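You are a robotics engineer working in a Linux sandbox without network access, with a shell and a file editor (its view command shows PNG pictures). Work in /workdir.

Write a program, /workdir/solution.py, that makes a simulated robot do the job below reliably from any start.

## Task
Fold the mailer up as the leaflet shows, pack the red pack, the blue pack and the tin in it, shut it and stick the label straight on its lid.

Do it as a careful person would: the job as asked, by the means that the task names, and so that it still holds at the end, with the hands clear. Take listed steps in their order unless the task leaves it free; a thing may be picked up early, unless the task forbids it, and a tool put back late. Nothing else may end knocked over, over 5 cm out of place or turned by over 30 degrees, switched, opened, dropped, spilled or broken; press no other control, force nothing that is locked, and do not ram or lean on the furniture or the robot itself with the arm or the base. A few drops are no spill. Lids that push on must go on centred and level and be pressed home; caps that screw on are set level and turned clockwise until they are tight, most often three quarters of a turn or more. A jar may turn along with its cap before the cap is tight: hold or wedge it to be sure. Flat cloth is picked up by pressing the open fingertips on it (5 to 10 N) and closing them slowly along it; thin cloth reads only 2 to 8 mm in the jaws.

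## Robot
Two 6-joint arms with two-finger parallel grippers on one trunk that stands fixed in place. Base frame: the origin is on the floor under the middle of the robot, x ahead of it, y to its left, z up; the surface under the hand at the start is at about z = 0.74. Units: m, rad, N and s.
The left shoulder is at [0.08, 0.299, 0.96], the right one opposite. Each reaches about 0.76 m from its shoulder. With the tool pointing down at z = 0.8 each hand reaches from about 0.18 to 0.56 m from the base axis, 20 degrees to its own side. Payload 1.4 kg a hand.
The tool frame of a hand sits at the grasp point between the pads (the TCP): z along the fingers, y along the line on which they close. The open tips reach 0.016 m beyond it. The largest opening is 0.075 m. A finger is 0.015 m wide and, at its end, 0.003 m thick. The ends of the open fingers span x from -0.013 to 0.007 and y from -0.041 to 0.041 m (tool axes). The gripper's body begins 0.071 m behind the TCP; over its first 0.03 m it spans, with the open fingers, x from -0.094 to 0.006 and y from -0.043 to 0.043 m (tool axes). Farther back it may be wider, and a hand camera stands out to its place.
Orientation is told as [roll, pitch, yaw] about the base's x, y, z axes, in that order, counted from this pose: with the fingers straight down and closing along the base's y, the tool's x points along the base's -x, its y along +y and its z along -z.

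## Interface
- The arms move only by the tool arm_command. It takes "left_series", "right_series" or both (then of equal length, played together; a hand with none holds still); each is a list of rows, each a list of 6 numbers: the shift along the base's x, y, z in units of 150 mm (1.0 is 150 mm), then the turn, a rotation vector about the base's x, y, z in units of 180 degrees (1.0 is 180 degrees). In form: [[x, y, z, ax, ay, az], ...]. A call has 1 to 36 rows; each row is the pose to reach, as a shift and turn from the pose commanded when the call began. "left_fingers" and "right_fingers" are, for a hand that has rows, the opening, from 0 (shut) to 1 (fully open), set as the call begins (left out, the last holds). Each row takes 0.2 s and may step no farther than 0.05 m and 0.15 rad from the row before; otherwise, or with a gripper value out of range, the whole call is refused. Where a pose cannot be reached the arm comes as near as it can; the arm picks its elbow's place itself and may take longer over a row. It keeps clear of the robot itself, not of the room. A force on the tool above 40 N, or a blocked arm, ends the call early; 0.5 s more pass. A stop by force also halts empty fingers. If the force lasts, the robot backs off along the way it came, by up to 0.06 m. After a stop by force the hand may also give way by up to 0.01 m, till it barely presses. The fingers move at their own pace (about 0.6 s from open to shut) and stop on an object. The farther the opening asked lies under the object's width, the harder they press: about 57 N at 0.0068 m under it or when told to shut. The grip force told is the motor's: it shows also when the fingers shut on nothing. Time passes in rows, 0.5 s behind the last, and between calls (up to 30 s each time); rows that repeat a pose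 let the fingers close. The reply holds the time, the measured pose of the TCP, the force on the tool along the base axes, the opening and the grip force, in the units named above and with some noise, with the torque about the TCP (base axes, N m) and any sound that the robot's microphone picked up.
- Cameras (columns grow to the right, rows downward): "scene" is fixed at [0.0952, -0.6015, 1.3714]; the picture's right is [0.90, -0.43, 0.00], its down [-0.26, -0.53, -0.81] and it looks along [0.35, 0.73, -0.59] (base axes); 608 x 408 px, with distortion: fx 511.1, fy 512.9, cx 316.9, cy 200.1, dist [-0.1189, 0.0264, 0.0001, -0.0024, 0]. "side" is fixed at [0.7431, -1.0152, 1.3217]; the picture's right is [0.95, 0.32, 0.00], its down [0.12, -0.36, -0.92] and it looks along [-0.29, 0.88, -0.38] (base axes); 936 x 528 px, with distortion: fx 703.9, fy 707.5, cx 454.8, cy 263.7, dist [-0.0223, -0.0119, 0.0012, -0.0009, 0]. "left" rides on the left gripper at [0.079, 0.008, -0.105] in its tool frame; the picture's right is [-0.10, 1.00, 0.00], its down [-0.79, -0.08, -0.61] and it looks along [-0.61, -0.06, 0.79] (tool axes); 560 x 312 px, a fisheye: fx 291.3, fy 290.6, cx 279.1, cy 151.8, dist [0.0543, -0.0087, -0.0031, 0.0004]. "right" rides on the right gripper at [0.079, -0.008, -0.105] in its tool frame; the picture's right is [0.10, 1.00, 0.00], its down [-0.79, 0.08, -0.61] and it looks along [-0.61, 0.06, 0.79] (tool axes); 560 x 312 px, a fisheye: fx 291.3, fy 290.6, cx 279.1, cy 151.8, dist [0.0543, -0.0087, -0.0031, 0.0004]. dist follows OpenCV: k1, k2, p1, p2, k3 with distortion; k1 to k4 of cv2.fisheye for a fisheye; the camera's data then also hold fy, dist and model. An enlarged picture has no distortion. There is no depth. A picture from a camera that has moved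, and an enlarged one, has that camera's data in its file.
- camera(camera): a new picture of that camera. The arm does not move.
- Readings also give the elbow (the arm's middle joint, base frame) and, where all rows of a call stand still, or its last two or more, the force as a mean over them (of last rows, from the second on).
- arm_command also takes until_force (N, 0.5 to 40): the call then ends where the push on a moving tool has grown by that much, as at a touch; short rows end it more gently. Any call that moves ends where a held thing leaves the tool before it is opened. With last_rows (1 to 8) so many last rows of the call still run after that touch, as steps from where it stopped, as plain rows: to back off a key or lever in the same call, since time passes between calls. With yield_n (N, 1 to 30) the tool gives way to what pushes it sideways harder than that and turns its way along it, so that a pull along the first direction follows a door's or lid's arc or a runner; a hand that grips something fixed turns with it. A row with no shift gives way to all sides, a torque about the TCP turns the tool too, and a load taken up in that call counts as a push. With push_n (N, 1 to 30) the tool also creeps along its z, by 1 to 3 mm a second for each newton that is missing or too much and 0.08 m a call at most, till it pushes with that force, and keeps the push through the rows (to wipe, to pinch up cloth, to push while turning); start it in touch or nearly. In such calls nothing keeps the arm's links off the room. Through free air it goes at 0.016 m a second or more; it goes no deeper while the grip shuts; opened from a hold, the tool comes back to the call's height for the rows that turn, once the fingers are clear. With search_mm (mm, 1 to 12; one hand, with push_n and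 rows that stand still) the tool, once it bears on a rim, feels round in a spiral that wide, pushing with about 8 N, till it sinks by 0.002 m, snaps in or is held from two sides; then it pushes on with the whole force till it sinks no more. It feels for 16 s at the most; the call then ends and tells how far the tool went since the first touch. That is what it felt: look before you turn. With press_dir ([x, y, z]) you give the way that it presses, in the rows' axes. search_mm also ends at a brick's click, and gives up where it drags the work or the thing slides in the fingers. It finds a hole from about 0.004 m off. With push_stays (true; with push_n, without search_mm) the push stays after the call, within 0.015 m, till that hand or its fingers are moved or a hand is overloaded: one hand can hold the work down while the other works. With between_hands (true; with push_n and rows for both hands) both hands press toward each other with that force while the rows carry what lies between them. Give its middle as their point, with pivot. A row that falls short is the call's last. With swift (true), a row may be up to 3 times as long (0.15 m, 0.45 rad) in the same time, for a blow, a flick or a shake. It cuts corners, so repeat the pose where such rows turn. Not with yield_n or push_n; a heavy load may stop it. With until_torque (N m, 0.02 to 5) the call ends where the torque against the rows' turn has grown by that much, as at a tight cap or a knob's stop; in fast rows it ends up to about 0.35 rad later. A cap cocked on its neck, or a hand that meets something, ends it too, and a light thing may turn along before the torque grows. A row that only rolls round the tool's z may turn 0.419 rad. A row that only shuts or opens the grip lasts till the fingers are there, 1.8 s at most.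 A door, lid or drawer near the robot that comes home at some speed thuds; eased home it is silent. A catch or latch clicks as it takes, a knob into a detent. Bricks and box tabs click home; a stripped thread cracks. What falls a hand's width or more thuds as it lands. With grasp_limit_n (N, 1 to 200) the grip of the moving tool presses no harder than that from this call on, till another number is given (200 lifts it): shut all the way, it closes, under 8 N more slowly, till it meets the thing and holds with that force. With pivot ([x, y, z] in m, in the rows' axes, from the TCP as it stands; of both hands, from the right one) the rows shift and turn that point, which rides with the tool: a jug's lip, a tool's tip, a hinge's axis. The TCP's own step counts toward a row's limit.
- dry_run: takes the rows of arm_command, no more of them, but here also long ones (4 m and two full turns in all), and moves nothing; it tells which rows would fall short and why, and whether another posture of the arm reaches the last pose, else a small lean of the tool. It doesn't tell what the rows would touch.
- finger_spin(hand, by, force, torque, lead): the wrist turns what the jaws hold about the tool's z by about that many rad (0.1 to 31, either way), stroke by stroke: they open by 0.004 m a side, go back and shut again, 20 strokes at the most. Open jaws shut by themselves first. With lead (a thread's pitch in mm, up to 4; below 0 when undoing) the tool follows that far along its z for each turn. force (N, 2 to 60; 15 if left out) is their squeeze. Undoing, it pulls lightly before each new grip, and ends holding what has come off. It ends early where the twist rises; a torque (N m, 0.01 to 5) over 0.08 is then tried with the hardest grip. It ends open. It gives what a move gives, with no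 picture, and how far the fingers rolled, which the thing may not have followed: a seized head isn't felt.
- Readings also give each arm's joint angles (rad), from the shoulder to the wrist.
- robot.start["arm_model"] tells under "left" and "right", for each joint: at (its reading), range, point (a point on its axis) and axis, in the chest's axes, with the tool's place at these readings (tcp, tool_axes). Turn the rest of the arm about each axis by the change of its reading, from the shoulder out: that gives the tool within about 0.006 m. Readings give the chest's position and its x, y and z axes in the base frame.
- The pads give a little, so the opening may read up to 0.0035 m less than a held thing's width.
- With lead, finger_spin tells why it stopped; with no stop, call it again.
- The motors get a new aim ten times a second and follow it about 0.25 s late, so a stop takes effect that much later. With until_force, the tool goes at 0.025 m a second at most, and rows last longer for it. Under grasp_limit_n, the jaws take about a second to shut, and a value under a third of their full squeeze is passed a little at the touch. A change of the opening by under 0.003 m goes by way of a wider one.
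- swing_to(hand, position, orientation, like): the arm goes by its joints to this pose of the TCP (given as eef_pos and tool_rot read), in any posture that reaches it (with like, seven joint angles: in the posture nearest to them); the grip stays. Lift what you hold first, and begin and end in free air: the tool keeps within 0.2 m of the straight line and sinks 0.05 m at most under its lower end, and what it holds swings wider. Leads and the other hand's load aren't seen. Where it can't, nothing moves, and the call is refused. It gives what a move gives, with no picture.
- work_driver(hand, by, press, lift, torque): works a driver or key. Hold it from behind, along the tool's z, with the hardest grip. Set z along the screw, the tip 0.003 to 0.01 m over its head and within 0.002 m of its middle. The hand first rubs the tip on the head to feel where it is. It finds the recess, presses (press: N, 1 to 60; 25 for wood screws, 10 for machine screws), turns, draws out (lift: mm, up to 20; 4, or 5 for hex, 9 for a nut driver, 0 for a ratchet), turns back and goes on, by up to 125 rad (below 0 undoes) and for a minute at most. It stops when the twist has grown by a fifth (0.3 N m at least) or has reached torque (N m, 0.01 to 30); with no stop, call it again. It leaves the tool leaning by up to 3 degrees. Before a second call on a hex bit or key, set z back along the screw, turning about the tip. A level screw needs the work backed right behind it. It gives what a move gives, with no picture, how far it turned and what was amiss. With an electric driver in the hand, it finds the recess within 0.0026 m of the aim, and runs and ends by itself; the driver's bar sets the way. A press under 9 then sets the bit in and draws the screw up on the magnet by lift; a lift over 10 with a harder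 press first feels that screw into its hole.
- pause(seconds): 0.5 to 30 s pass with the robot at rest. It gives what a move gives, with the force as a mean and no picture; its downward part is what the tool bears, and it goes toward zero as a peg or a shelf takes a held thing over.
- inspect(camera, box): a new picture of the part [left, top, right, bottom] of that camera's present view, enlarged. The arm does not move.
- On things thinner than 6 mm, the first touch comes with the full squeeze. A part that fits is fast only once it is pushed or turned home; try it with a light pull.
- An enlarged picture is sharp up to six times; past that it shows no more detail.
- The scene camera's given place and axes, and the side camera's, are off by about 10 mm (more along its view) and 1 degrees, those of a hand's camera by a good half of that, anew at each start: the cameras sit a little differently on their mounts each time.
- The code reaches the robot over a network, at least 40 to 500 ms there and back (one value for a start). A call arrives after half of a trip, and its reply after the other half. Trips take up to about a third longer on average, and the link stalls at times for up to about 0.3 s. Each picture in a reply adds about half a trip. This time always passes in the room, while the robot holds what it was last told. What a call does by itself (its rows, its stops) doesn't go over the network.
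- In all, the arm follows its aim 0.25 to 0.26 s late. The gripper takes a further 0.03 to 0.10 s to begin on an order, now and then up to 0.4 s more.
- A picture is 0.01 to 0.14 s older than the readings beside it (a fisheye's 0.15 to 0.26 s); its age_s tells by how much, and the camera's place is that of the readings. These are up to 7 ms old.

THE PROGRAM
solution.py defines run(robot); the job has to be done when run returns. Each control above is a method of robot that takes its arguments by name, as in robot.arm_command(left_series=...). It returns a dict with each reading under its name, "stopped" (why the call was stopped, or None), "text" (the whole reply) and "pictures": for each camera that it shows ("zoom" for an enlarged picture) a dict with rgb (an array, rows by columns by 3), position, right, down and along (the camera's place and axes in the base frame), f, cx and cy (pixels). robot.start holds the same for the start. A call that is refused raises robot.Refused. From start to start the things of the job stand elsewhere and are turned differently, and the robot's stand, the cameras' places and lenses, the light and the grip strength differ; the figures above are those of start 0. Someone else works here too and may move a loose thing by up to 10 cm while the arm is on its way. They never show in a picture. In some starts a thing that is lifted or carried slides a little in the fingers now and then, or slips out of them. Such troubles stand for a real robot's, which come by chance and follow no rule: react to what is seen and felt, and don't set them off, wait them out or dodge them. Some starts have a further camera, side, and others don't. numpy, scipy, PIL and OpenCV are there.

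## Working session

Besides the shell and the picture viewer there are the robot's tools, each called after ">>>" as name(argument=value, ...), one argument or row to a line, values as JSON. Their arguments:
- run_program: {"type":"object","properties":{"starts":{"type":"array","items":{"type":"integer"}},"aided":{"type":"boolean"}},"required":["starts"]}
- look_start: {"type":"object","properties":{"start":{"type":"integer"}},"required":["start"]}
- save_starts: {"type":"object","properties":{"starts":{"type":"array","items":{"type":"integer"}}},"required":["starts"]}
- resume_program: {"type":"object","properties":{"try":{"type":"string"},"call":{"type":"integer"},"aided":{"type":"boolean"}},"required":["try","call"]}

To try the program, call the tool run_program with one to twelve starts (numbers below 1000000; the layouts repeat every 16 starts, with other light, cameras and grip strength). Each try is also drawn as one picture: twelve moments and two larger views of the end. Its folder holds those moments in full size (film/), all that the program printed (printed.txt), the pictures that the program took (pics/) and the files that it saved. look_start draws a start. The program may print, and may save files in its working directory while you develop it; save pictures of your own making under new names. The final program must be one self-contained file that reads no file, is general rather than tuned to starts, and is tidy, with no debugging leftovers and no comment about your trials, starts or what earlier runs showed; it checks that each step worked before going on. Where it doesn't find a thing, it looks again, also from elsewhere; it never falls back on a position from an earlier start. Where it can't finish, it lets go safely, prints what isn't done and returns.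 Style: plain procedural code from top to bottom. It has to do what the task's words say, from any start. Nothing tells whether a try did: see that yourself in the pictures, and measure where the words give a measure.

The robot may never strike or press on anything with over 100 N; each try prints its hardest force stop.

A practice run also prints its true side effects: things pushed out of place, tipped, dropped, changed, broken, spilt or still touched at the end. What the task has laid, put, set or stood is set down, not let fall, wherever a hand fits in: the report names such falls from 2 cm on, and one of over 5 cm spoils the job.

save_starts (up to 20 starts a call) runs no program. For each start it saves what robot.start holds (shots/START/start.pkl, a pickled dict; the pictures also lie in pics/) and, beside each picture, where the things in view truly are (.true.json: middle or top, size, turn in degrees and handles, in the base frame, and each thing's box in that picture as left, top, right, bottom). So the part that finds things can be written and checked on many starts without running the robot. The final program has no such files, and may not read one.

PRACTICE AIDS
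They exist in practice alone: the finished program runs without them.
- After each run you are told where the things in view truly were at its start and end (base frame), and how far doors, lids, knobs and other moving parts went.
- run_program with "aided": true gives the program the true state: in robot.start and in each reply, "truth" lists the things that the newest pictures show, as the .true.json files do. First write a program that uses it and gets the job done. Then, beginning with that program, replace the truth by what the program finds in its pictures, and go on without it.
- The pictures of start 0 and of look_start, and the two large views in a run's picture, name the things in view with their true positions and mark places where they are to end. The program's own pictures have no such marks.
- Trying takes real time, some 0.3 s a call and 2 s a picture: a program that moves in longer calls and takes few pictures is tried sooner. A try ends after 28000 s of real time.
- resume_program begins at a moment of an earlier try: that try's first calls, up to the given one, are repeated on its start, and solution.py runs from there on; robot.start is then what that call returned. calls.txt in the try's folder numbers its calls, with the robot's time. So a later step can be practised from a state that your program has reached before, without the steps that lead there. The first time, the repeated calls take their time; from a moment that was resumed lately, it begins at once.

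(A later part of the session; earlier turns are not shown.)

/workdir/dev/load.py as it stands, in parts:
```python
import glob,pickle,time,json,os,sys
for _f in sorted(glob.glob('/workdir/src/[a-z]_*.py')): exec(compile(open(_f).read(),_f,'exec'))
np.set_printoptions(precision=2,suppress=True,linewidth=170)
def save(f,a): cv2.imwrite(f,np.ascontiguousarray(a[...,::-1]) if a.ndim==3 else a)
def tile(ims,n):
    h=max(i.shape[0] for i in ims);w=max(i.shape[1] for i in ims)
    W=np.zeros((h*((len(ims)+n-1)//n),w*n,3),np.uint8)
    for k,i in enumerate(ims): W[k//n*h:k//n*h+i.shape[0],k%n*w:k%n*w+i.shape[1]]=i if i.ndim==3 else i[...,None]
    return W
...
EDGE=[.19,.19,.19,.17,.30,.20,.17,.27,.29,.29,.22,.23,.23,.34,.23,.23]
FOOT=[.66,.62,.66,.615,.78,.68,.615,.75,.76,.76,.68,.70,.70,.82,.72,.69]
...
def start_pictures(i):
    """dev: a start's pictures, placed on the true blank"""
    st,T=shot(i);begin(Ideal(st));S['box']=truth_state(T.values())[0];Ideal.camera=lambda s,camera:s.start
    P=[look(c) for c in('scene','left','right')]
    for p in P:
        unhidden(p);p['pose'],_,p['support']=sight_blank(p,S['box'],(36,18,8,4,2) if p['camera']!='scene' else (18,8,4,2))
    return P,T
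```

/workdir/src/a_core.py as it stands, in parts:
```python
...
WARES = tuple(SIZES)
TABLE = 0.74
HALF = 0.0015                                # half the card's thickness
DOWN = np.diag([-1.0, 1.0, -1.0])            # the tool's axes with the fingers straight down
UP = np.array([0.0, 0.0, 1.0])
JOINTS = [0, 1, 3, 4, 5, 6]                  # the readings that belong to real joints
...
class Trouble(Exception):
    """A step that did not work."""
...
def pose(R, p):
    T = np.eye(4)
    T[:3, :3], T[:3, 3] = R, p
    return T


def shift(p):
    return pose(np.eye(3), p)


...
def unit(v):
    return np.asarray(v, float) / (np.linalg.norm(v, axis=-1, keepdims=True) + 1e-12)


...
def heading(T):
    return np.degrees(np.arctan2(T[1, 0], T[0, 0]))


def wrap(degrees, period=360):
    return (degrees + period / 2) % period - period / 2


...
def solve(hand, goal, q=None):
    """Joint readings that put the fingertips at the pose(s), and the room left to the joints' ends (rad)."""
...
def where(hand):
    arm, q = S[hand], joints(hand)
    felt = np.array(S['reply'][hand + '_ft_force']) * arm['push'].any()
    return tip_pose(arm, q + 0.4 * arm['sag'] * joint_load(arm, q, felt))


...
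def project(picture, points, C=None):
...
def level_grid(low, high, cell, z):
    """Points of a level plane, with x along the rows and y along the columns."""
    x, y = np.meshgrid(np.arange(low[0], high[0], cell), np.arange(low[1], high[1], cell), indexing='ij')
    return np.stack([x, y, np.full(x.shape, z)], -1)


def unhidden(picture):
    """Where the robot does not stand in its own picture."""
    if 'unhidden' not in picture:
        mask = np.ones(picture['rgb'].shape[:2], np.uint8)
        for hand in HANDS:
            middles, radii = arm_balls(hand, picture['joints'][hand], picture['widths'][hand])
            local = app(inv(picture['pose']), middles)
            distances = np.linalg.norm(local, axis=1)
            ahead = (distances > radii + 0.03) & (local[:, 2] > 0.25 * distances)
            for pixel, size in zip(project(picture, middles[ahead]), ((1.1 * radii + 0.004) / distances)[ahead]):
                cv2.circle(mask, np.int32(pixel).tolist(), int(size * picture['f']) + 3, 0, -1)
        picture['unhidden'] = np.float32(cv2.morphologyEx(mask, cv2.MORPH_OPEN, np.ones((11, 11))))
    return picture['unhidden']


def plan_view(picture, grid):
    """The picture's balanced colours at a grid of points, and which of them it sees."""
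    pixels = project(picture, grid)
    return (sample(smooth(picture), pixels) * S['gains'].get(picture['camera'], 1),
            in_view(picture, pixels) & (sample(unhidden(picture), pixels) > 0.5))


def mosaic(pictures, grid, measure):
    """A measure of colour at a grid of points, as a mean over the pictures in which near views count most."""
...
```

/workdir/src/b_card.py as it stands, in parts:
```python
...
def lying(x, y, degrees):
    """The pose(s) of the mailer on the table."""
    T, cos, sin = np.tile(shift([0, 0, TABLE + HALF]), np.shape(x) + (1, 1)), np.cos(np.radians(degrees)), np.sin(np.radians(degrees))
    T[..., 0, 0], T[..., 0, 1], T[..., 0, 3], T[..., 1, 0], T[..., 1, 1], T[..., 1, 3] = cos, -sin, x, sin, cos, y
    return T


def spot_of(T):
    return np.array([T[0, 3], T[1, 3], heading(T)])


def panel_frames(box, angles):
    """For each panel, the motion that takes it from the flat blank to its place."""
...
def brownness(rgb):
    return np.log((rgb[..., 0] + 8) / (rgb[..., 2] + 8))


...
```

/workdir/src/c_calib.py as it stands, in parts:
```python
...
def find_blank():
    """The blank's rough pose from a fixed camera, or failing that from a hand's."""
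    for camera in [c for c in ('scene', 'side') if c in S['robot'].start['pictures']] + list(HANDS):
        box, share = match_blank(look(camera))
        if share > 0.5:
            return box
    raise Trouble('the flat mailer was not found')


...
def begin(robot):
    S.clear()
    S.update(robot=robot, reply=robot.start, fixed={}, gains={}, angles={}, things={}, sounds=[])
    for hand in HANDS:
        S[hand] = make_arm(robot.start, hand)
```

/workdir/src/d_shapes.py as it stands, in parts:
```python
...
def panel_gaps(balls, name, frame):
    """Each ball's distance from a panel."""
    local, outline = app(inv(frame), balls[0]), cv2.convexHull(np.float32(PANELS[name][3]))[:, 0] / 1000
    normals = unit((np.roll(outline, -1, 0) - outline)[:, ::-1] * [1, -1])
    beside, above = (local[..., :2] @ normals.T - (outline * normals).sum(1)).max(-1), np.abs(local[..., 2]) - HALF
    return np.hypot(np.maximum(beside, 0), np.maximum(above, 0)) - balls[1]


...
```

View /workdir/tmp/a.jpg

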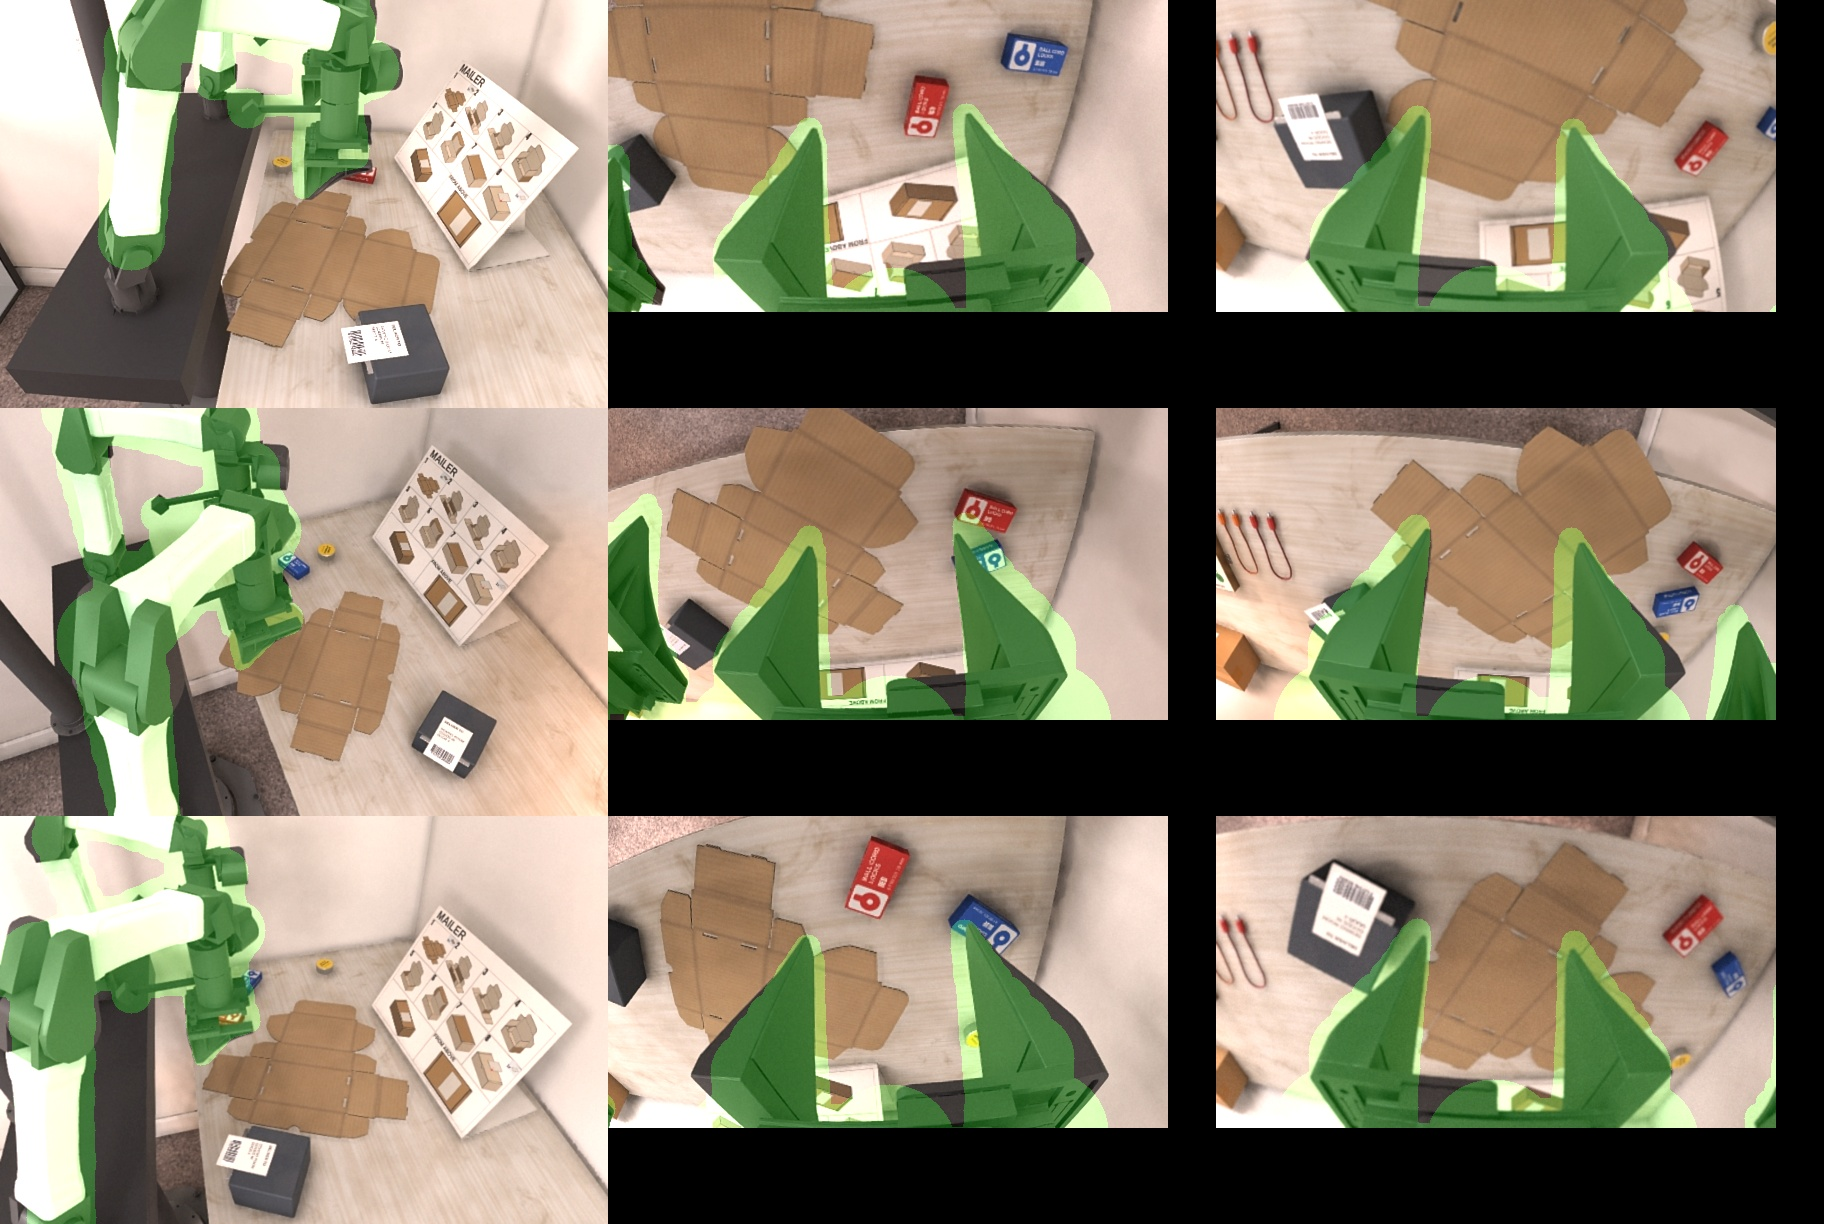

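```bash
cd /workdir; cat > sub.py <<'E'
def sub(f,a,b):
    f='/workdir/'+f if '/' in f else '/workdir/src/'+f+'.py'
    s=open(f).read(); assert s.count(a)==1,(f,a,s.count(a)); open(f,'w').write(s.replace(a,b))
def redef(f,name,text):
    """replace a top-level function"""
    import re
    f='/workdir/'+f if '/' in f else '/workdir/src/'+f+'.py'
    s=open(f).read(); m=re.search(r'^def '+name+r'\(.*?(?=\n+^[^\s]|\n*\Z)',s,re.S|re.M); assert m,(f,name)
    s=s[:m.start()]+text.strip('\n')+s[m.end():]; open(f,'w').write(re.sub(r'\n{4,}','\n\n\n',s))
E
python3 - <<'E'
from sub import *
sub('a_core',"""        picture['unhidden'] = np.float32(""","""        if picture['camera'] in HANDS:
            mask[int(project(picture, [0.005, 0, -0.045], S[picture['camera']]['mount'])[1]):] = 0
        picture['unhidden'] = np.float32(""")
redef('b_card','match_blank','''
def best_match(image, grid, angles, reach, weights_of):
    """The pose at which a pattern fits a plan view best, and its score.

    The pattern's weights are made with a function that paints outlines (in mm)."""
    cell, best = grid[1, 0, 0] - grid[0, 0, 0], (np.eye(4), -np.inf)
    half = int(reach / cell)
    for angle in angles:
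        def paint(*outlines):
            stencil = np.zeros((2 * half + 1, 2 * half + 1), np.float32)
            for outline in outlines:
                corners = np.array(outline) @ rz(angle)[:2, :2].T / 1000 / cell + half
                cv2.fillPoly(stencil, [np.int32(corners[:, ::-1] * 16)], 1.0, shift=4)
            return stencil
        score = cv2.filter2D(np.float32(image), -1, weights_of(paint), borderType=cv2.BORDER_CONSTANT)
        if score.max() > best[1]:
            best = pose(rz(angle), grid[np.unravel_index(score.argmax(), score.shape)]), score.max()
    return best


def match_blank(picture):
    """The blank's rough pose, from the brown patch that it makes on the table, and the share of it that is seen."""
    grid = level_grid((0.0, -0.6), (1.0, 0.6), 0.005, TABLE + HALF)
    rgb, seen = plan_view(picture, grid)
    hue = (rgb[..., 1] - rgb[..., 2]) / np.maximum(rgb[..., 0] - rgb[..., 2], 1)
    brown = brownness(rgb)
    plain = np.percentile(brown[seen & (rgb[..., 1] > 90)], 40)
    card = np.clip((brown - plain - 0.15) / 0.15, 0, 1) * (hue > 0.25) * (hue < 0.85)

    def weights(paint):
        stencil = paint(*(panel[3] for panel in PANELS.values()))
        return (2 * stencil - cv2.dilate(stencil, np.ones((9, 9)))) / stencil.sum()
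    return best_match(np.where(seen, card, 0.4), grid, range(0, 360, 3), 0.3, weights)
''')
E
cat > src/d_sight.py <<'E'
# ---------------------------------------------------------------- fitting shapes to pictures
# A shape is a list of convex bodies, each given by its corners. A view is a square cut from a picture,
# as an ideal camera that looks straight at it would show it, with one cell to the millimetre.

def tint(name, rgb):
    """From 0 to 1, how much a balanced colour is that of the mailer or of a ware."""
    r, g, b = np.moveaxis(np.log(rgb + 8), -1, 0)
    excess = {'mailer': np.minimum(r - b - 0.36, 0.45 - (r - g)), 'red pack': r - g - 0.47, 'blue pack': b - r - 0.22,
              'tin': np.minimum(g - b - 0.62, 0.45 - (r - g))}[name]
    return np.clip(excess / 0.12 + 0.5, 0, 1)


def corners_of(block):
    return app(block[0], block[1] * np.array(list(product((-1, 1), repeat=3))))


def silhouette(view, bodies):
    local = app(view['frame'], np.concatenate(bodies))
    cells = np.int32(16 * (local[:, 1::-1] * view['scale'] / np.maximum(local[:, 2:], 0.02) + view['size'] / 2))
    image = np.zeros((view['size'],) * 2, np.uint8)
    for corners in np.split(cells, np.cumsum([len(body) for body in bodies])[:-1]):
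        cv2.fillConvexPoly(image, cv2.convexHull(corners), 255, shift=4)
    return image


def make_view(picture, name, middle, radius):
    eye, size = picture['pose'][:3, 3], 16 * int(radius / 0.008)
    ahead, distance = unit(middle - eye), np.linalg.norm(middle - eye)
    right = unit(np.cross(picture['pose'][:3, 1], ahead))
    frame = pose(np.c_[right, np.cross(ahead, right), ahead], eye)
    rgb, seen = plan_view(picture, app(frame, level_grid([-size / 2] * 2, [size / 2] * 2, 1, 1000 * distance) / 1000))
    view = dict(frame=inv(frame), scale=1000 * distance, size=size, clear=np.uint8(255 * seen))
    for thing in set(S['things']) - {name, 'wall', 'leaflet'}:
        view['clear'] &= ~silhouette(view, [corners_of(S['things'][thing])])
    view['shown'] = np.uint8(255 * tint(name, rgb))
    solid = cv2.findNonZero(cv2.morphologyEx(np.uint8(view['shown'] & view['clear'] > 127), cv2.MORPH_OPEN, np.ones((3, 3))))
    if name != 'mailer' and solid is not None:
        cv2.fillConvexPoly(view['shown'], cv2.convexHull(solid), 255)
    view['shown'] &= view['clear']
    view['rgb'] = rgb  #DEV
    return view


def blurred(images, cell):
    small = [np.float32(cv2.resize(image, None, fx=1 / cell, fy=1 / cell, interpolation=cv2.INTER_AREA)) for image in images]
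    return np.concatenate([cv2.GaussianBlur(image, (3, 3), 0).ravel() for image in small]) * np.sqrt(cell / 8) / 255


def fit_shape(views, shape_of, guess, start, spreads, levers):
    """The numbers for which a shape covers just what the views show, and the share of the area on which they agree.

    The numbers are x, y, heading and any creases' angles; a lever tells how many mm one unit of each moves the outline."""
    def drawn(x, cell):
        bodies = shape_of(x)
        return blurred([silhouette(view, bodies) & view['clear'] for view in views], cell)

    def cost(x):
        return ((drawn(x, 8) - shown[8]) ** 2).sum() + 2 * np.log1p(((x - guess) / spreads) ** 2).sum()
    shown = {cell: blurred([view['shown'] for view in views], cell) for cell in (16, 8, 4, 2)}
    x, axes = np.array(start, float), np.eye(len(guess))
    for cell, rounds, count in ((16, 4, 3), (8, 2, 3), (8, 2, len(x)), (4, 2, len(x)), (2, 2, len(x))):
        for k in range(3, count if cell == 8 else 3):
            x = min([x] + [x + (angle - x[k]) * axes[k] for angle in range(0, 121, 20)], key=cost)
        for _ in range(rounds):
            steps = 0.5 * cell / np.array(levers[:count])
            slopes = np.array([(drawn(x + h * axis, cell) - drawn(x - h * axis, cell)) / (2 * h) for h, axis in zip(steps, axes)])
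            off = (guess - x)[:count]
            pull = 2 / (np.square(spreads[:count]) + off ** 2)
            change = np.linalg.solve(slopes @ slopes.T + np.diag(pull), slopes @ (shown[cell] - drawn(x, cell)) + pull * off)
            x[:count] += np.clip(change, -4 * steps, 4 * steps)
    return x, np.minimum(drawn(x, 4), shown[4]).sum() / (np.maximum(drawn(x, 4), shown[4]).sum() + 1)


# ---------------------------------------------------------------- seeing where things are

SLABS = {name: np.array([(u, v, w) for u, v in panel[3] for w in (-1.2, 1.2)]) / 1000 for name, panel in PANELS.items()}


def fit_mailer(pictures):
    """Find the mailer's place, and the angles of all creases that have been worked on."""
    names = [name for name in PANELS if name in S['angles'] and name not in S['locked']]
    guess = np.r_[spot_of(S['box']), [S['angles'][name] for name in names]]

    def shape(x):
        frames = panel_frames(lying(*x[:3]), {**S['angles'], **dict(zip(names, x[3:]))})
        return [app(frames[name], slab) for name, slab in SLABS.items()]
    corners, best = np.concatenate(shape(guess)), (guess, 0)
    middle = (corners.min(0) + corners.max(0)) / 2
    for offset in ((0, 0, 0), (0, 0, 30), (0, 0, -30), (0.07, 0, 0), (-0.07, 0, 0), (0, 0.07, 0), (0, -0.07, 0)):
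        radius = np.linalg.norm(corners - middle, axis=1).max() + 0.02
        views = [make_view(picture, 'mailer', middle + [*offset[:2], 0], radius) for picture in pictures]
        fit = fit_shape(views, shape, guess, guess + np.pad(offset, (0, len(names))), [0.02, 0.02, 8] + [12] * len(names),
                        [1000, 1000, 2.5] + [2.5 if name in ('back', 'lid') else 0.7 for name in names])
        show_fit(views, shape(fit[0]), fit[1])  #DEV
        best = max(best, fit, key=lambda entry: entry[1])
        if best[1] > 0.8:
            break
    if best[1] < 0.55:
        raise Trouble('the mailer was not found')
    S['box'] = lying(*best[0][:3])
    S['angles'].update(zip(names, best[0][3:]))
    S['share'] = best[1]  #DEV


def spot_ware(name, pictures, least=0.55):
    """A ware's rough pose, from the patch of its colour, if at least this share of it is seen."""
    cell, size = 0.004, SIZES[name]
    grid = level_grid((0.1, -0.35), (0.85, 0.55), cell, TABLE + 0.017)
    patches = cv2.morphologyEx(np.uint8(mosaic(pictures, grid, lambda rgb: tint(name, rgb)) > 0.3), cv2.MORPH_CLOSE, np.ones((3, 3)))
    hulls = [cv2.convexHull(c) for c in cv2.findContours(patches, cv2.RETR_EXTERNAL, cv2.CHAIN_APPROX_SIMPLE)[0]]
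    if max(map(cv2.contourArea, hulls), default=0) * cell ** 2 < 0.7 * least * size[0] * size[1]:
        return None
    corners = cv2.boxPoints(cv2.minAreaRect(max(hulls, key=cv2.contourArea)))[:, ::-1] * cell + grid[0, 0, :2]
    dx, dy = max(np.diff(corners[:3], axis=0), key=np.linalg.norm)
    return pose(rz(wrap(np.degrees(np.arctan2(dy, dx)), 180) * (name != 'tin')), [*corners.mean(0), TABLE + size[2] / 2])


def fit_ware(name, picture, place):
    half = np.array(SIZES[name]) / 2
    top = [(0.021 * np.cos(a), 0.021 * np.sin(a), half[2]) for a in np.linspace(0, 2 * np.pi, 17)]

    def shape(x):
        T = pose(rz(x[2]), [x[0], x[1], place[2, 3]])
        return [app(T, top) if name == 'tin' else corners_of((T, half))]
    views = [make_view(picture, name, place[:3, 3], 0.09)]
    x, share = fit_shape(views, shape, spot_of(place), spot_of(place), [0.01, 0.01, 10], [1000, 1000, 0.7])
    show_fit(views, shape(x), share)  #DEV
    return pose(rz(x[2] * (name != 'tin')), [x[0], x[1], place[2, 3]]) if share > 0.5 else place


def oblong(x0, x1, half_width):
    return [(x0, -half_width), (x1, -half_width), (x1, half_width), (x0, half_width)]


def spot_label(pictures):
    """The rough pose of the white label on the dark feeder, if it is seen there."""
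    def weights(paint):
        label = paint(oblong(-42, 42, 28))
        feeder = paint(oblong(-10, 96, 55)) * (1 - label)
        return (label / label.sum() - feeder / feeder.sum()) / 2
    grid = level_grid((0.1, -0.55), (0.85, 0), 0.004, FEEDER)
    image = mosaic(pictures, grid, lambda rgb: np.interp(rgb[..., 2], [105, 125, 150, 200], [-1, 0, 0, 1]) * (brownness(rgb) < 0.3))
    place, score = best_match(image, grid, range(-90, 90, 4), 0.12, weights)
    S['score'] = score  #DEV
    return place if score > 0.62 else None


def fit_label(pictures, place, reach=0.02):
    """The label's pose near a rough one, from its bright border, and that border's contrast."""
    def weights(paint):
        inner, edge, outer = (paint(oblong(-43.5 - d, 43.5 + d, 29.5 + d)) for d in (-3, 0, 3))
        return (edge - inner) / (edge - inner).sum() - (outer - edge) / (outer - edge).sum()
    grid = level_grid(place[:2, 3] - 0.06 - reach, place[:2, 3] + 0.06 + reach, 0.001, place[2, 3])
    image = mosaic(pictures, grid, lambda rgb: rgb[..., 2] - 150)
    return best_match(image, grid, heading(place) + np.arange(-14, 15), 0.06, weights)


def set_label(place):
    S['label'] = place
    S['things']['feeder'] = place @ shift([0.03, 0, (TABLE - FEEDER) / 2]), np.array([0.072, 0.06, 0.039])


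def spot_wares(pictures):
    for name in set(WARES) - S['packed']:
        place = spot_ware(name, pictures)
        if place is not None:
            S['things'][name] = place, np.array(SIZES[name]) / 2


def map_table(pictures):
    """Find the table's near edge and the foot of the leaflet, whose brown drawings stand behind the blank."""
    grid = level_grid((0.15, -0.3), (1.0, 0.4), 0.005, TABLE)
    x, y = grid[..., 0], grid[..., 1]
    free = np.min([panel_gaps((grid, 0), name, S['box']) for name in PANELS], 0) > 0.02
    for name in set(S['things']) - {'wall', 'leaflet'}:
        free &= np.linalg.norm(grid - S['things'][name][0][:3, 3], axis=-1) > (0.17 if name == 'feeder' else 0.06)
    bright = mosaic(pictures, grid, lambda rgb: np.clip((rgb[..., 1] - 135) / 15, -1, 1)) * free * (y < 0.2) * (x < 0.45)
    S['edge'] = x[np.cumsum(bright.sum(1)).argmin() + 1, 0]
    drawings = (mosaic(pictures, grid, lambda rgb: tint('mailer', rgb)) > 0.4) & free & (x > S['edge'] + 0.35) & (y > -0.15)
    foot = np.percentile(x[drawings], 3) - 0.03 if drawings.sum() > 60 else S['edge'] + 0.42
    S['things']['leaflet'] = shift([foot + 0.2, 0.1, 0.8]), np.array([0.2, 0.25, 0.15])
E
python3 - <<'E'
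from sub import *
sub('a_core',"TABLE = 0.74\n","TABLE = 0.74\nFEEDER = 0.815                               # the height of the label on its feeder\nCARD = np.float32([165, 131, 93])            # all pictures are balanced so that the card has this colour\n")
sub('c_calib',"things={}, sounds=[])","things={}, sounds=[], locked=set(), packed=set())")
E
cat >> dev/load.py <<'E'
FITS=[]
def show_fit(views,bodies,share):
    for v in views:
        im=np.uint8(np.clip(v['rgb']*np.where(v['clear']>0,1,.5)[...,None],0,255));im[...,2]=np.where(v['shown']>127,0,im[...,2])
        im[cv2.morphologyEx(silhouette(v,bodies),cv2.MORPH_GRADIENT,np.ones((2,2)))>0]=(0,0,255)
        im=np.ascontiguousarray(im.transpose(1,0,2));cv2.putText(im,'%d %.2f'%(len(FITS),share),(4,16),0,.55,(255,0,0),2);FITS.append(im)
E
cat > tmp/v1.py <<'E'
exec(open('/workdir/dev/load.py').read())
rng=np.random.default_rng(0)
for i in map(int,sys.argv[1:]):
    P,T=start_pictures(i);out=[];B=S['box'];t0=time.time()
    m=match_blank(P[0]);out+=['blank %.2f'%m[1],(spot_of(inv(B)@m[0])*[1000,1000,1]).round()]
    for p in P:
        rgb,seen=plan_view(p,app(S['box'],RIM-0.012*RIM_NORMAL)[None]);S['gains'][p['camera']]=CARD/np.median(rgb[seen],0)
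    t=T['label'];L=pose(rz(wrap(t['yaw']+90,180)),t['centre']);t1=time.time()
    l=spot_label(P);out+=['L %.2f'%S['score']]
    if l is not None:
        l,c=fit_label(P[:1],l);out+=[(spot_of(inv(L)@l)*[1000,1000,1]).round(),round(c)];set_label(l)
    t2=time.time();spot_wares(P);t3=time.time()
    for n in WARES:
        if n in S['things']:
            t=T[n];W=pose(rz(t['yaw']*(n!='tin')),t['centre']);a=S['things'][n][0];b=fit_ware(n,P[1],a)
            out+=[n[0]]+[wrap(spot_of(inv(W)@k)*[1000,1000,1],180).round() for k in(a,b)]
    map_table(P);out+=['E %.0f %.0f'%((S['edge']-EDGE[i])*1000,(S['things']['leaflet'][0][0,3]-.2-FOOT[i])*1000)]
    S['box']=lying(*(spot_of(B)+rng.normal(size=3)*[.025,.025,8]));S['angles']={'back':60,'front':80,'back ear L':30,'front ear R':30};t4=time.time();fit_mailer(P)
    out+=['M',(spot_of(inv(B)@S['box'])*[1000,1000,1]).round(1),np.array(list(S['angles'].values())).round(),round(S['share'],2)]
    print(i,*out,np.diff([t0,t1,t2,t3,t4,time.time()]).round(1))
save('tmp/a.jpg',tile([f for f in FITS if len(f)>300][-12:],4))
E
./all16 tmp/v1.py $(seq 0 15) | sed 's/\. / /g; s/\.\]/]/g'
```

```text
0 blank .92 [-1 -0 -1] L .90 [-1 3 1] 107 t [-0 -0 ] [-1 -3 ] r [2 -3 ] [2 -1 1] b [22  -1] [1 2 -2] E -5 -10 M [.3 -0.1 -0 ] [-0 -2 1 4] .94 [0.4 .1  .1 .5]
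2 blank .91 [-0 2 1] L .92 [-2 4 ] 89 t [1 3 ] [-2  ] r [6 3 2] [3 1 1] b [1 -4 1] [2 -1 -0] E 0 -15 M [-0.6 1.5 -0.1] [-0 -2 -1 1] .97 [0.4 .1  .1 .3]
4 blank .94 [-3 -1 1] L .90 [2 5 -1] 89 t [3 1 ] [-1 -0 ] r [13 1 10] [12 1 ] b [6 -1 1] [2  -1] E -10 -20 M [-0.2 -0.1 -0.2] [1 -1 9 1] .98 [0.4 .1  .1 .3]
6 blank .86 [ -1 1] L .89 [-0 3 -0] 83 t [4 2 ] [ -2 ] r [3 3 -2] [-1 2 -2] b [2 -7 -5] [2 -1 -1] E 10 -20 M [-0.1 1.3 -0 ] [-0 -5 5 3] .98 [0.4 .1  .1 .3]
8 blank .81 [0 1 1] L .88 [-0 1 ] 94 t [4 1 ] [4 1 ] r [-7 -2 -2] [-1 -4 -1] b [5 -6 -2] [5 -6 -2] E -5 -10 M [7.7 1.7 3.7] [21 1 7 30] .84 [0.4 .1  .1 .3]
10 blank .92 [-1  1] L .94 [-0 3 ] 83 t [-1 1 ] [-1 1 ] r [1 -9 2] [2 -2 -0] b [-5 2 -0] [-0 -2 1] E 15 -10 M [0.4 .6  ] [-0 1 -1 -0] .98 [0.4 .2  .1 .4]
12 blank .92 [-1 2 -1] L .91 [1 3 ] 60 t [3  ] [ -2 ] r [4 -0 -0] [2  1] b [-6 -5 ] [-0 -1 -0] E 10 -5 M [0.3 .3  ] [ 2 -0 -1] .98 [0.4 .1  .1 .3]
14 blank .95 [1 1 -0] L .94 [1 2 2] 106 t [2  ] [1 -2 ] r [9 -4 2] [9 -4 2] b [-3 -13 2] [-3 -13 2] E -60 -37 M [.5 .3 -0.1] [1  3 1] .97 [0.4 .1  .1 .4]
1 blank .90 [-2 4 -1] L .91 [3 4 1] 104 t [-1 2 ] [-1 2 ] r [5 8 -0] [3 1 -0] b [-4 2 -0] [-1 1 -1] E -35 -72 M [-0.4 -0.1 -0.2] [-0 -3 -0 1] .95 [0.4 .1  .1 .5]
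3 blank .90 [ 2 -1] L .89 [-1 3 -2] 94 t [2 -1 ] [2 -3 ] r [11 2 -0] [0 4 1] b [3 -1 1] [3 1 -0] E -5 -25 M [.1 -0.1 -0.1] [1 1  3] .97 [0.4 .1  .1 .4]
5 blank .88 [2 -0 1] L .90 [-1 2 1] 97 b [2 2 1] [2 3 ] E -10 -115 M [.2 -0.9 -0 ] [0 1  4] .94 [0.4 .1  .1 .5]
7 blank .94 [-2 -1 ] L .92 [-1 3 ] 78 t [-1 3 ] [-1 3 ] r [-2 4 -2] [-0 2 -2] b [-5 -5 -25] [ -10 -22] E 20 -5 M [.3 .8 -0.1] [1 1 -2 -1] .97 [0.4 .1  .1 .5]
9 blank .77 [1 -1 ] L .88 [-1 3 -1] 85 t [0 2 ] [0 2 ] r [3 1 -0] [-2  3] b [5 3 5] [5 3 5] E 45 45 M [24.8 -2.9 4.2] [12 30 111 -5] .85 [0.4 .2  .1 .7]
11 blank .94 [1 3 -1] L .87 [0 1 1] 78 t [2 5 ] [2 5 ] r [-1 -1 -0] [-1 -0 -1] b [2 2 ] [ 3 -1] E -75 5 M [.4 -1.6 .1] [-0 2  10] .96 [0.4 .2  .1 .4]
13 blank .92 [1 3 -0] L .90 [-0 3 -1] 53 t [-1 1 ] [-1 1 ] r [2 1 -1] [2 1 ] b [15 8 4] [15 8 4] E 0 -18 M [.3 .1 -0.1] [ 1 8 -0] .97 [0.4 .1  .1 .4]
15 blank .92 [1 -0 -1] L .89 [1 3 1] 111 t [5 2 ] [5 -0 ] r [3 2 -0] [0 1 1] b [-2 -10 ] [-3  -2] E 10 15 M [-0.5 .4  ] [ -2 5 3] .96 [0.4 .1  .1 .3]
```

```bash
cd /workdir; python3 - <<'E'
from sub import *
redef('d_sight','tint','''
def tint(name, rgb):
    """From 0 to 1, how much a balanced colour is that of the mailer or of a ware."""
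    r, g, b = np.moveaxis(np.log(rgb + 8), -1, 0)
    margins = {'mailer': [r - b - 0.36, 1.5 * (g - b - 0.2), 0.45 - (r - g)], 'red pack': [r - g - 0.47],
               'blue pack': [b - r - 0.22], 'tin': [g - b - 0.62, 0.45 - (r - g)]}[name]
    return np.clip(np.min(margins, 0) / 0.12 + 0.5, 0, 1)
''')
E
cat > tmp/v2.py <<'E'
exec(open('/workdir/dev/load.py').read())
ims=[]
for i in (1,5,9,11,14,8):
    P,T=start_pictures(i);B=S['box']
    for p in P:
        rgb,seen=plan_view(p,app(S['box'],RIM-0.012*RIM_NORMAL)[None]);S['gains'][p['camera']]=CARD/np.median(rgb[seen],0)
    im=np.uint8(np.clip(np.stack([mosaic(P,level_grid((.15,-.3),(1,.4),.0025,TABLE),lambda c:c[...,k]) for k in range(3)],-1),0,255))
    for x in(EDGE[i],FOOT[i]): im[int((x-.15)/.0025),::4]=(255,0,0)
    ims.append(im);t=T['label'];L=pose(rz(wrap(t['yaw']+90,180)),t['centre']);l,c=fit_label(P[2:],L);print(i,t['centre'],(spot_of(inv(L)@l)*[1000,1000,1]).round(),c)
    if i in(8,9): fit_mailer(P);print((spot_of(inv(B)@S['box'])*[1000,1000,1]).round(1))
save('tmp/a.jpg',tile(ims+[cv2.resize(f,(280,280),interpolation=cv2.INTER_AREA) for f in FITS[:6]],6))
E
python3 tmp/v2.py
```

```text
1 [0.417, -0.337, 0.815] [ 2.  3. -1.] 76.58703
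5 [0.437, -0.316, 0.815] [-2.  1. -1.] 99.27452
9 [0.682, -0.321, 0.815] [-112.  -14.  -14.] 0.0
[-0.4  0.1 -0. ]
11 [0.32, -0.168, 0.815] [-0.  2.  1.] 114.98562
14 [0.418, -0.31, 0.815] [-0.  2. -1.] 54.967316
8 [0.577, -0.297, 0.815] [ -5.  63. -14.] 2.7405767
[-0.3 -0.9  0.1]
```

View /workdir/tmp/a.jpg

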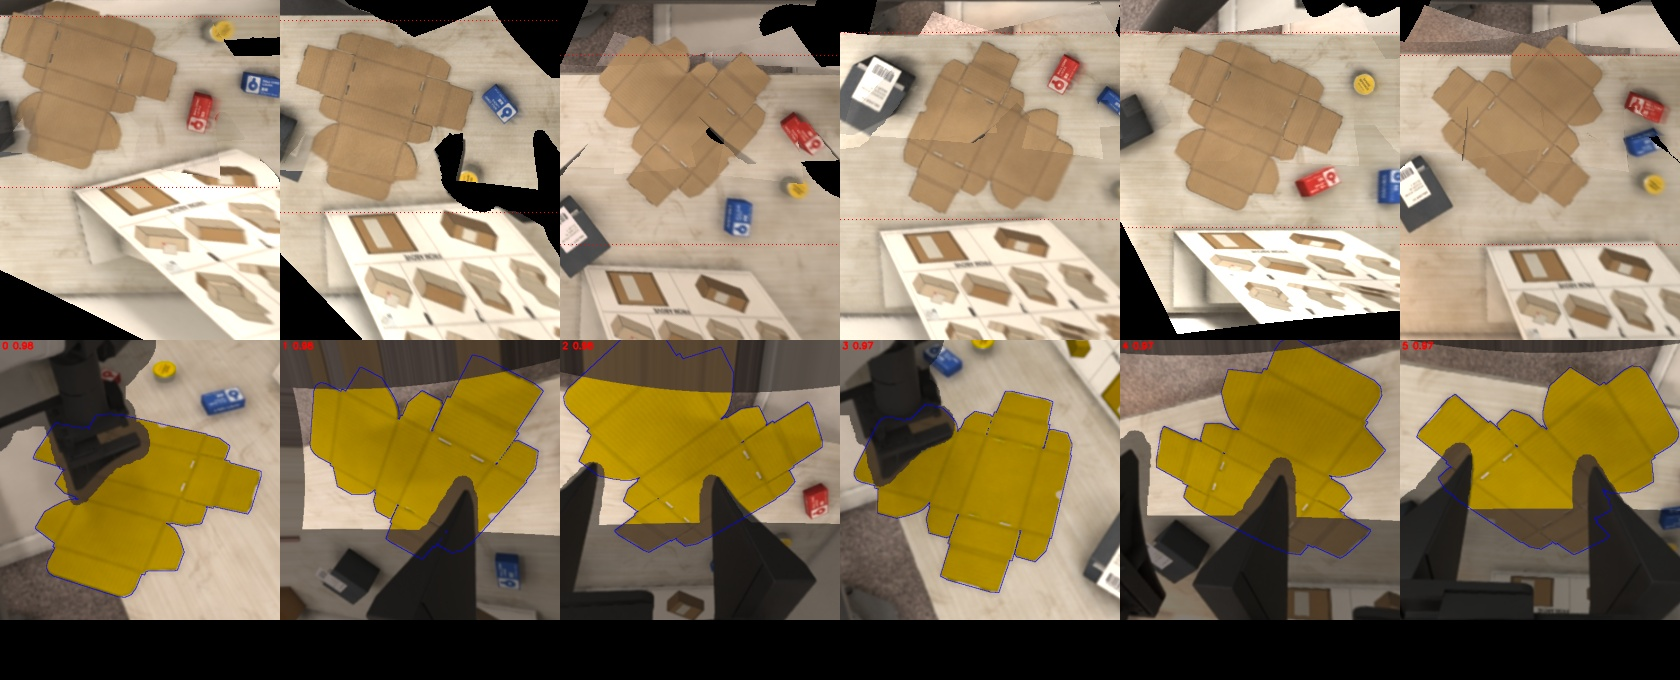

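```bash
cd /workdir; grep -h -o -i ".\{0,30\}\(width\| w[ =]\?[0-9]\).\{0,14\}" runs/0[0-4]*/printed.txt | head -30; grep -h -o "^ *[a-z]* .* w[0-9.]*" runs/066*/printed.txt | sed 's/ r at.* w/ w/' | tr '\n' ';'; grep -h "pinched\|click\|opened" runs/05[67]*/printed.txt | cut -c1-30,100-260
```

```text
left_width: 0.0751
right_width: 0.0751
', 'left_wrist_torque', 'left_width', 'left_grip_
 'right_wrist_torque', 'right_width', 'right_grip
left_width: 0.0751
right_width: 0.0751
', 'left_wrist_torque', 'left_width', 'left_grip_
 'right_wrist_torque', 'right_width', 'right_grip
back 35 6 (-7.0 w0.6 F-0,5 c0.0)
 (3.9 w0.4 F5,7 c0.1) (3.0 w2.3 F8,-0 c0.1)
 (4.3 w6.0 F6,0 c0.8) (4.5 w18.4 F7,-1 c2.6
back 30 4 (-6.4 w0.4 F1,3 c0.0) 
(3.6 w-0.0 F5,1 c0.0) (4.5 w1.6 F2,-1 c0.0)
 (4.6 w8.7 F2,-1 c1.6) (4.6 w17.7 F3,-1 c3.5
outer L 0 6 (-7.4 w1.4 F1,7 c0.0) 
(0.7 w1.3 F7,4 c0.0) (0.9 w5.3 F6,-0 c0.6)
 (1.9 w13.2 F5,-1 c1.1) (3.7 w22.8 F7,-1 c3.4
outer L 22 6 (-9.1 w1.8 F1,11 c0.0)
 (-6.6 w1.5 F8,9 c0.0) (0.7 w4.1 F6,-2 c0.7)
 (1.9 w11.0 F4,-2 c1.3) (3.6 w20.3 F5,-1 c3.2
front 0 9 (-8.1 w1.2 F0,5 c0.1) 
(1.8 w1.6 F9,2 c-0.0) (4.4 w5.6 F7,-1 c3.5)
 (5.3 w9.9 F9,-0 c8.1) (6.7 w13.0 F8,-1 c10.
 (-6.3 w-2.3 F9,0 c-0.0) (22.4 w7.3 F1,-2 c0.2)
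 (51.3 w19.6 F1,-0 c0.2) (53.5 w25.7 F1,0 c0.2)
0 5 (-1 w0.8 F7,8 c0) (1 w1.1 F5,2 c0) (1
 w3.2 F5,0 c2) (1 w6.9 F6,-1 c6) (
1 w9.1 F7,-1 c8) (28 w20.9 F0,-0 c-0)
40 5 (3 w0.5 F5,6 c-0) (3 w1.2 F4,3 c-0) (
17 w6.5 F1,-0 c-0)
  w;  w;  w;  w;   under w40.0;   pinched w0.2;   half w0.2;   lifted w0.2;   over w0.2;   touch w0.2;   laid w0.2;   open w12.2;   off w12.2;   end w12.2;  pinched 19.0 l at [-13.9  90t 0 {'outer L': 90, 'top L': 69, 'inner L': 109}
  pinched 9.2 l at [-12.8  90.ilt 0 {'outer L': 90, 'top L': 70, 'inner L': 110}
  pinched 12.2 l at [-14.4  89tilt 0 {'outer L': 90, 'top L': 69, 'inner L': 109}
  pinched 19.5 r at [ -9.5 -87ilt 0 {'outer R': 89, 'top R': 82, 'inner R': 84}
  pinched 9.2 r at [ -8.5 -91.0 {'outer R': 90, 'top R': 72, 'inner R': 108}
  pinched 12.3 r at [-13.3 -92ilt 0 {'outer R': 90, 'top R': 80, 'inner R': 99}
   [call 197] {'heard': 'click
  pinched 11.2 l at [-9.  89.1t 0 {'outer L': 90, 'top L': 69, 'inner L': 107}
  opened box d(-1 -0 0.2) z742
  pinched 10.2 l at [-10.7  91ilt 0 {'outer L': 90, 'top L': 69, 'inner L': 109}
  opened box d(-1 1 0.2) z742 
  pinched 10.2 l at [-10.2  91ilt 0 {'outer L': 90, 'top L': 69, 'inner L': 109}
  opened box d(-1 1 0.2) z742 
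  pinched 9.6 l at [-10.1  91.lt 0 {'outer L': 90, 'top L': 77, 'inner L': 103}
  opened box d(-1 1 0.2) z742 
   [call 163] {'heard': 'click
  pinched 9.3 l at [-10.2  92.lt 0 {'outer L': 90, 'top L': 80, 'inner L': 100}
  opened box d(-1 1 0.2) z742 
  pinched 10.8 r at [ -9.6 -91ilt 0 {'outer R': 90, 'top R': 70, 'inner R': 108}
  opened box d(-7 5 1.2) z742 
  pinched 10.4 r at [-12.4 -92ilt 0 {'outer R': 90, 'top R': 70, 'inner R': 109}
  opened box d(-7 3 0.8) z742 
   [call 206] {'heard': 'click
  pinched 9.5 r at [-13.3 -94.lt 0 {'outer R': 90, 'top R': 80, 'inner R': 100}
  opened box d(-7 3 0.8) z741 
```

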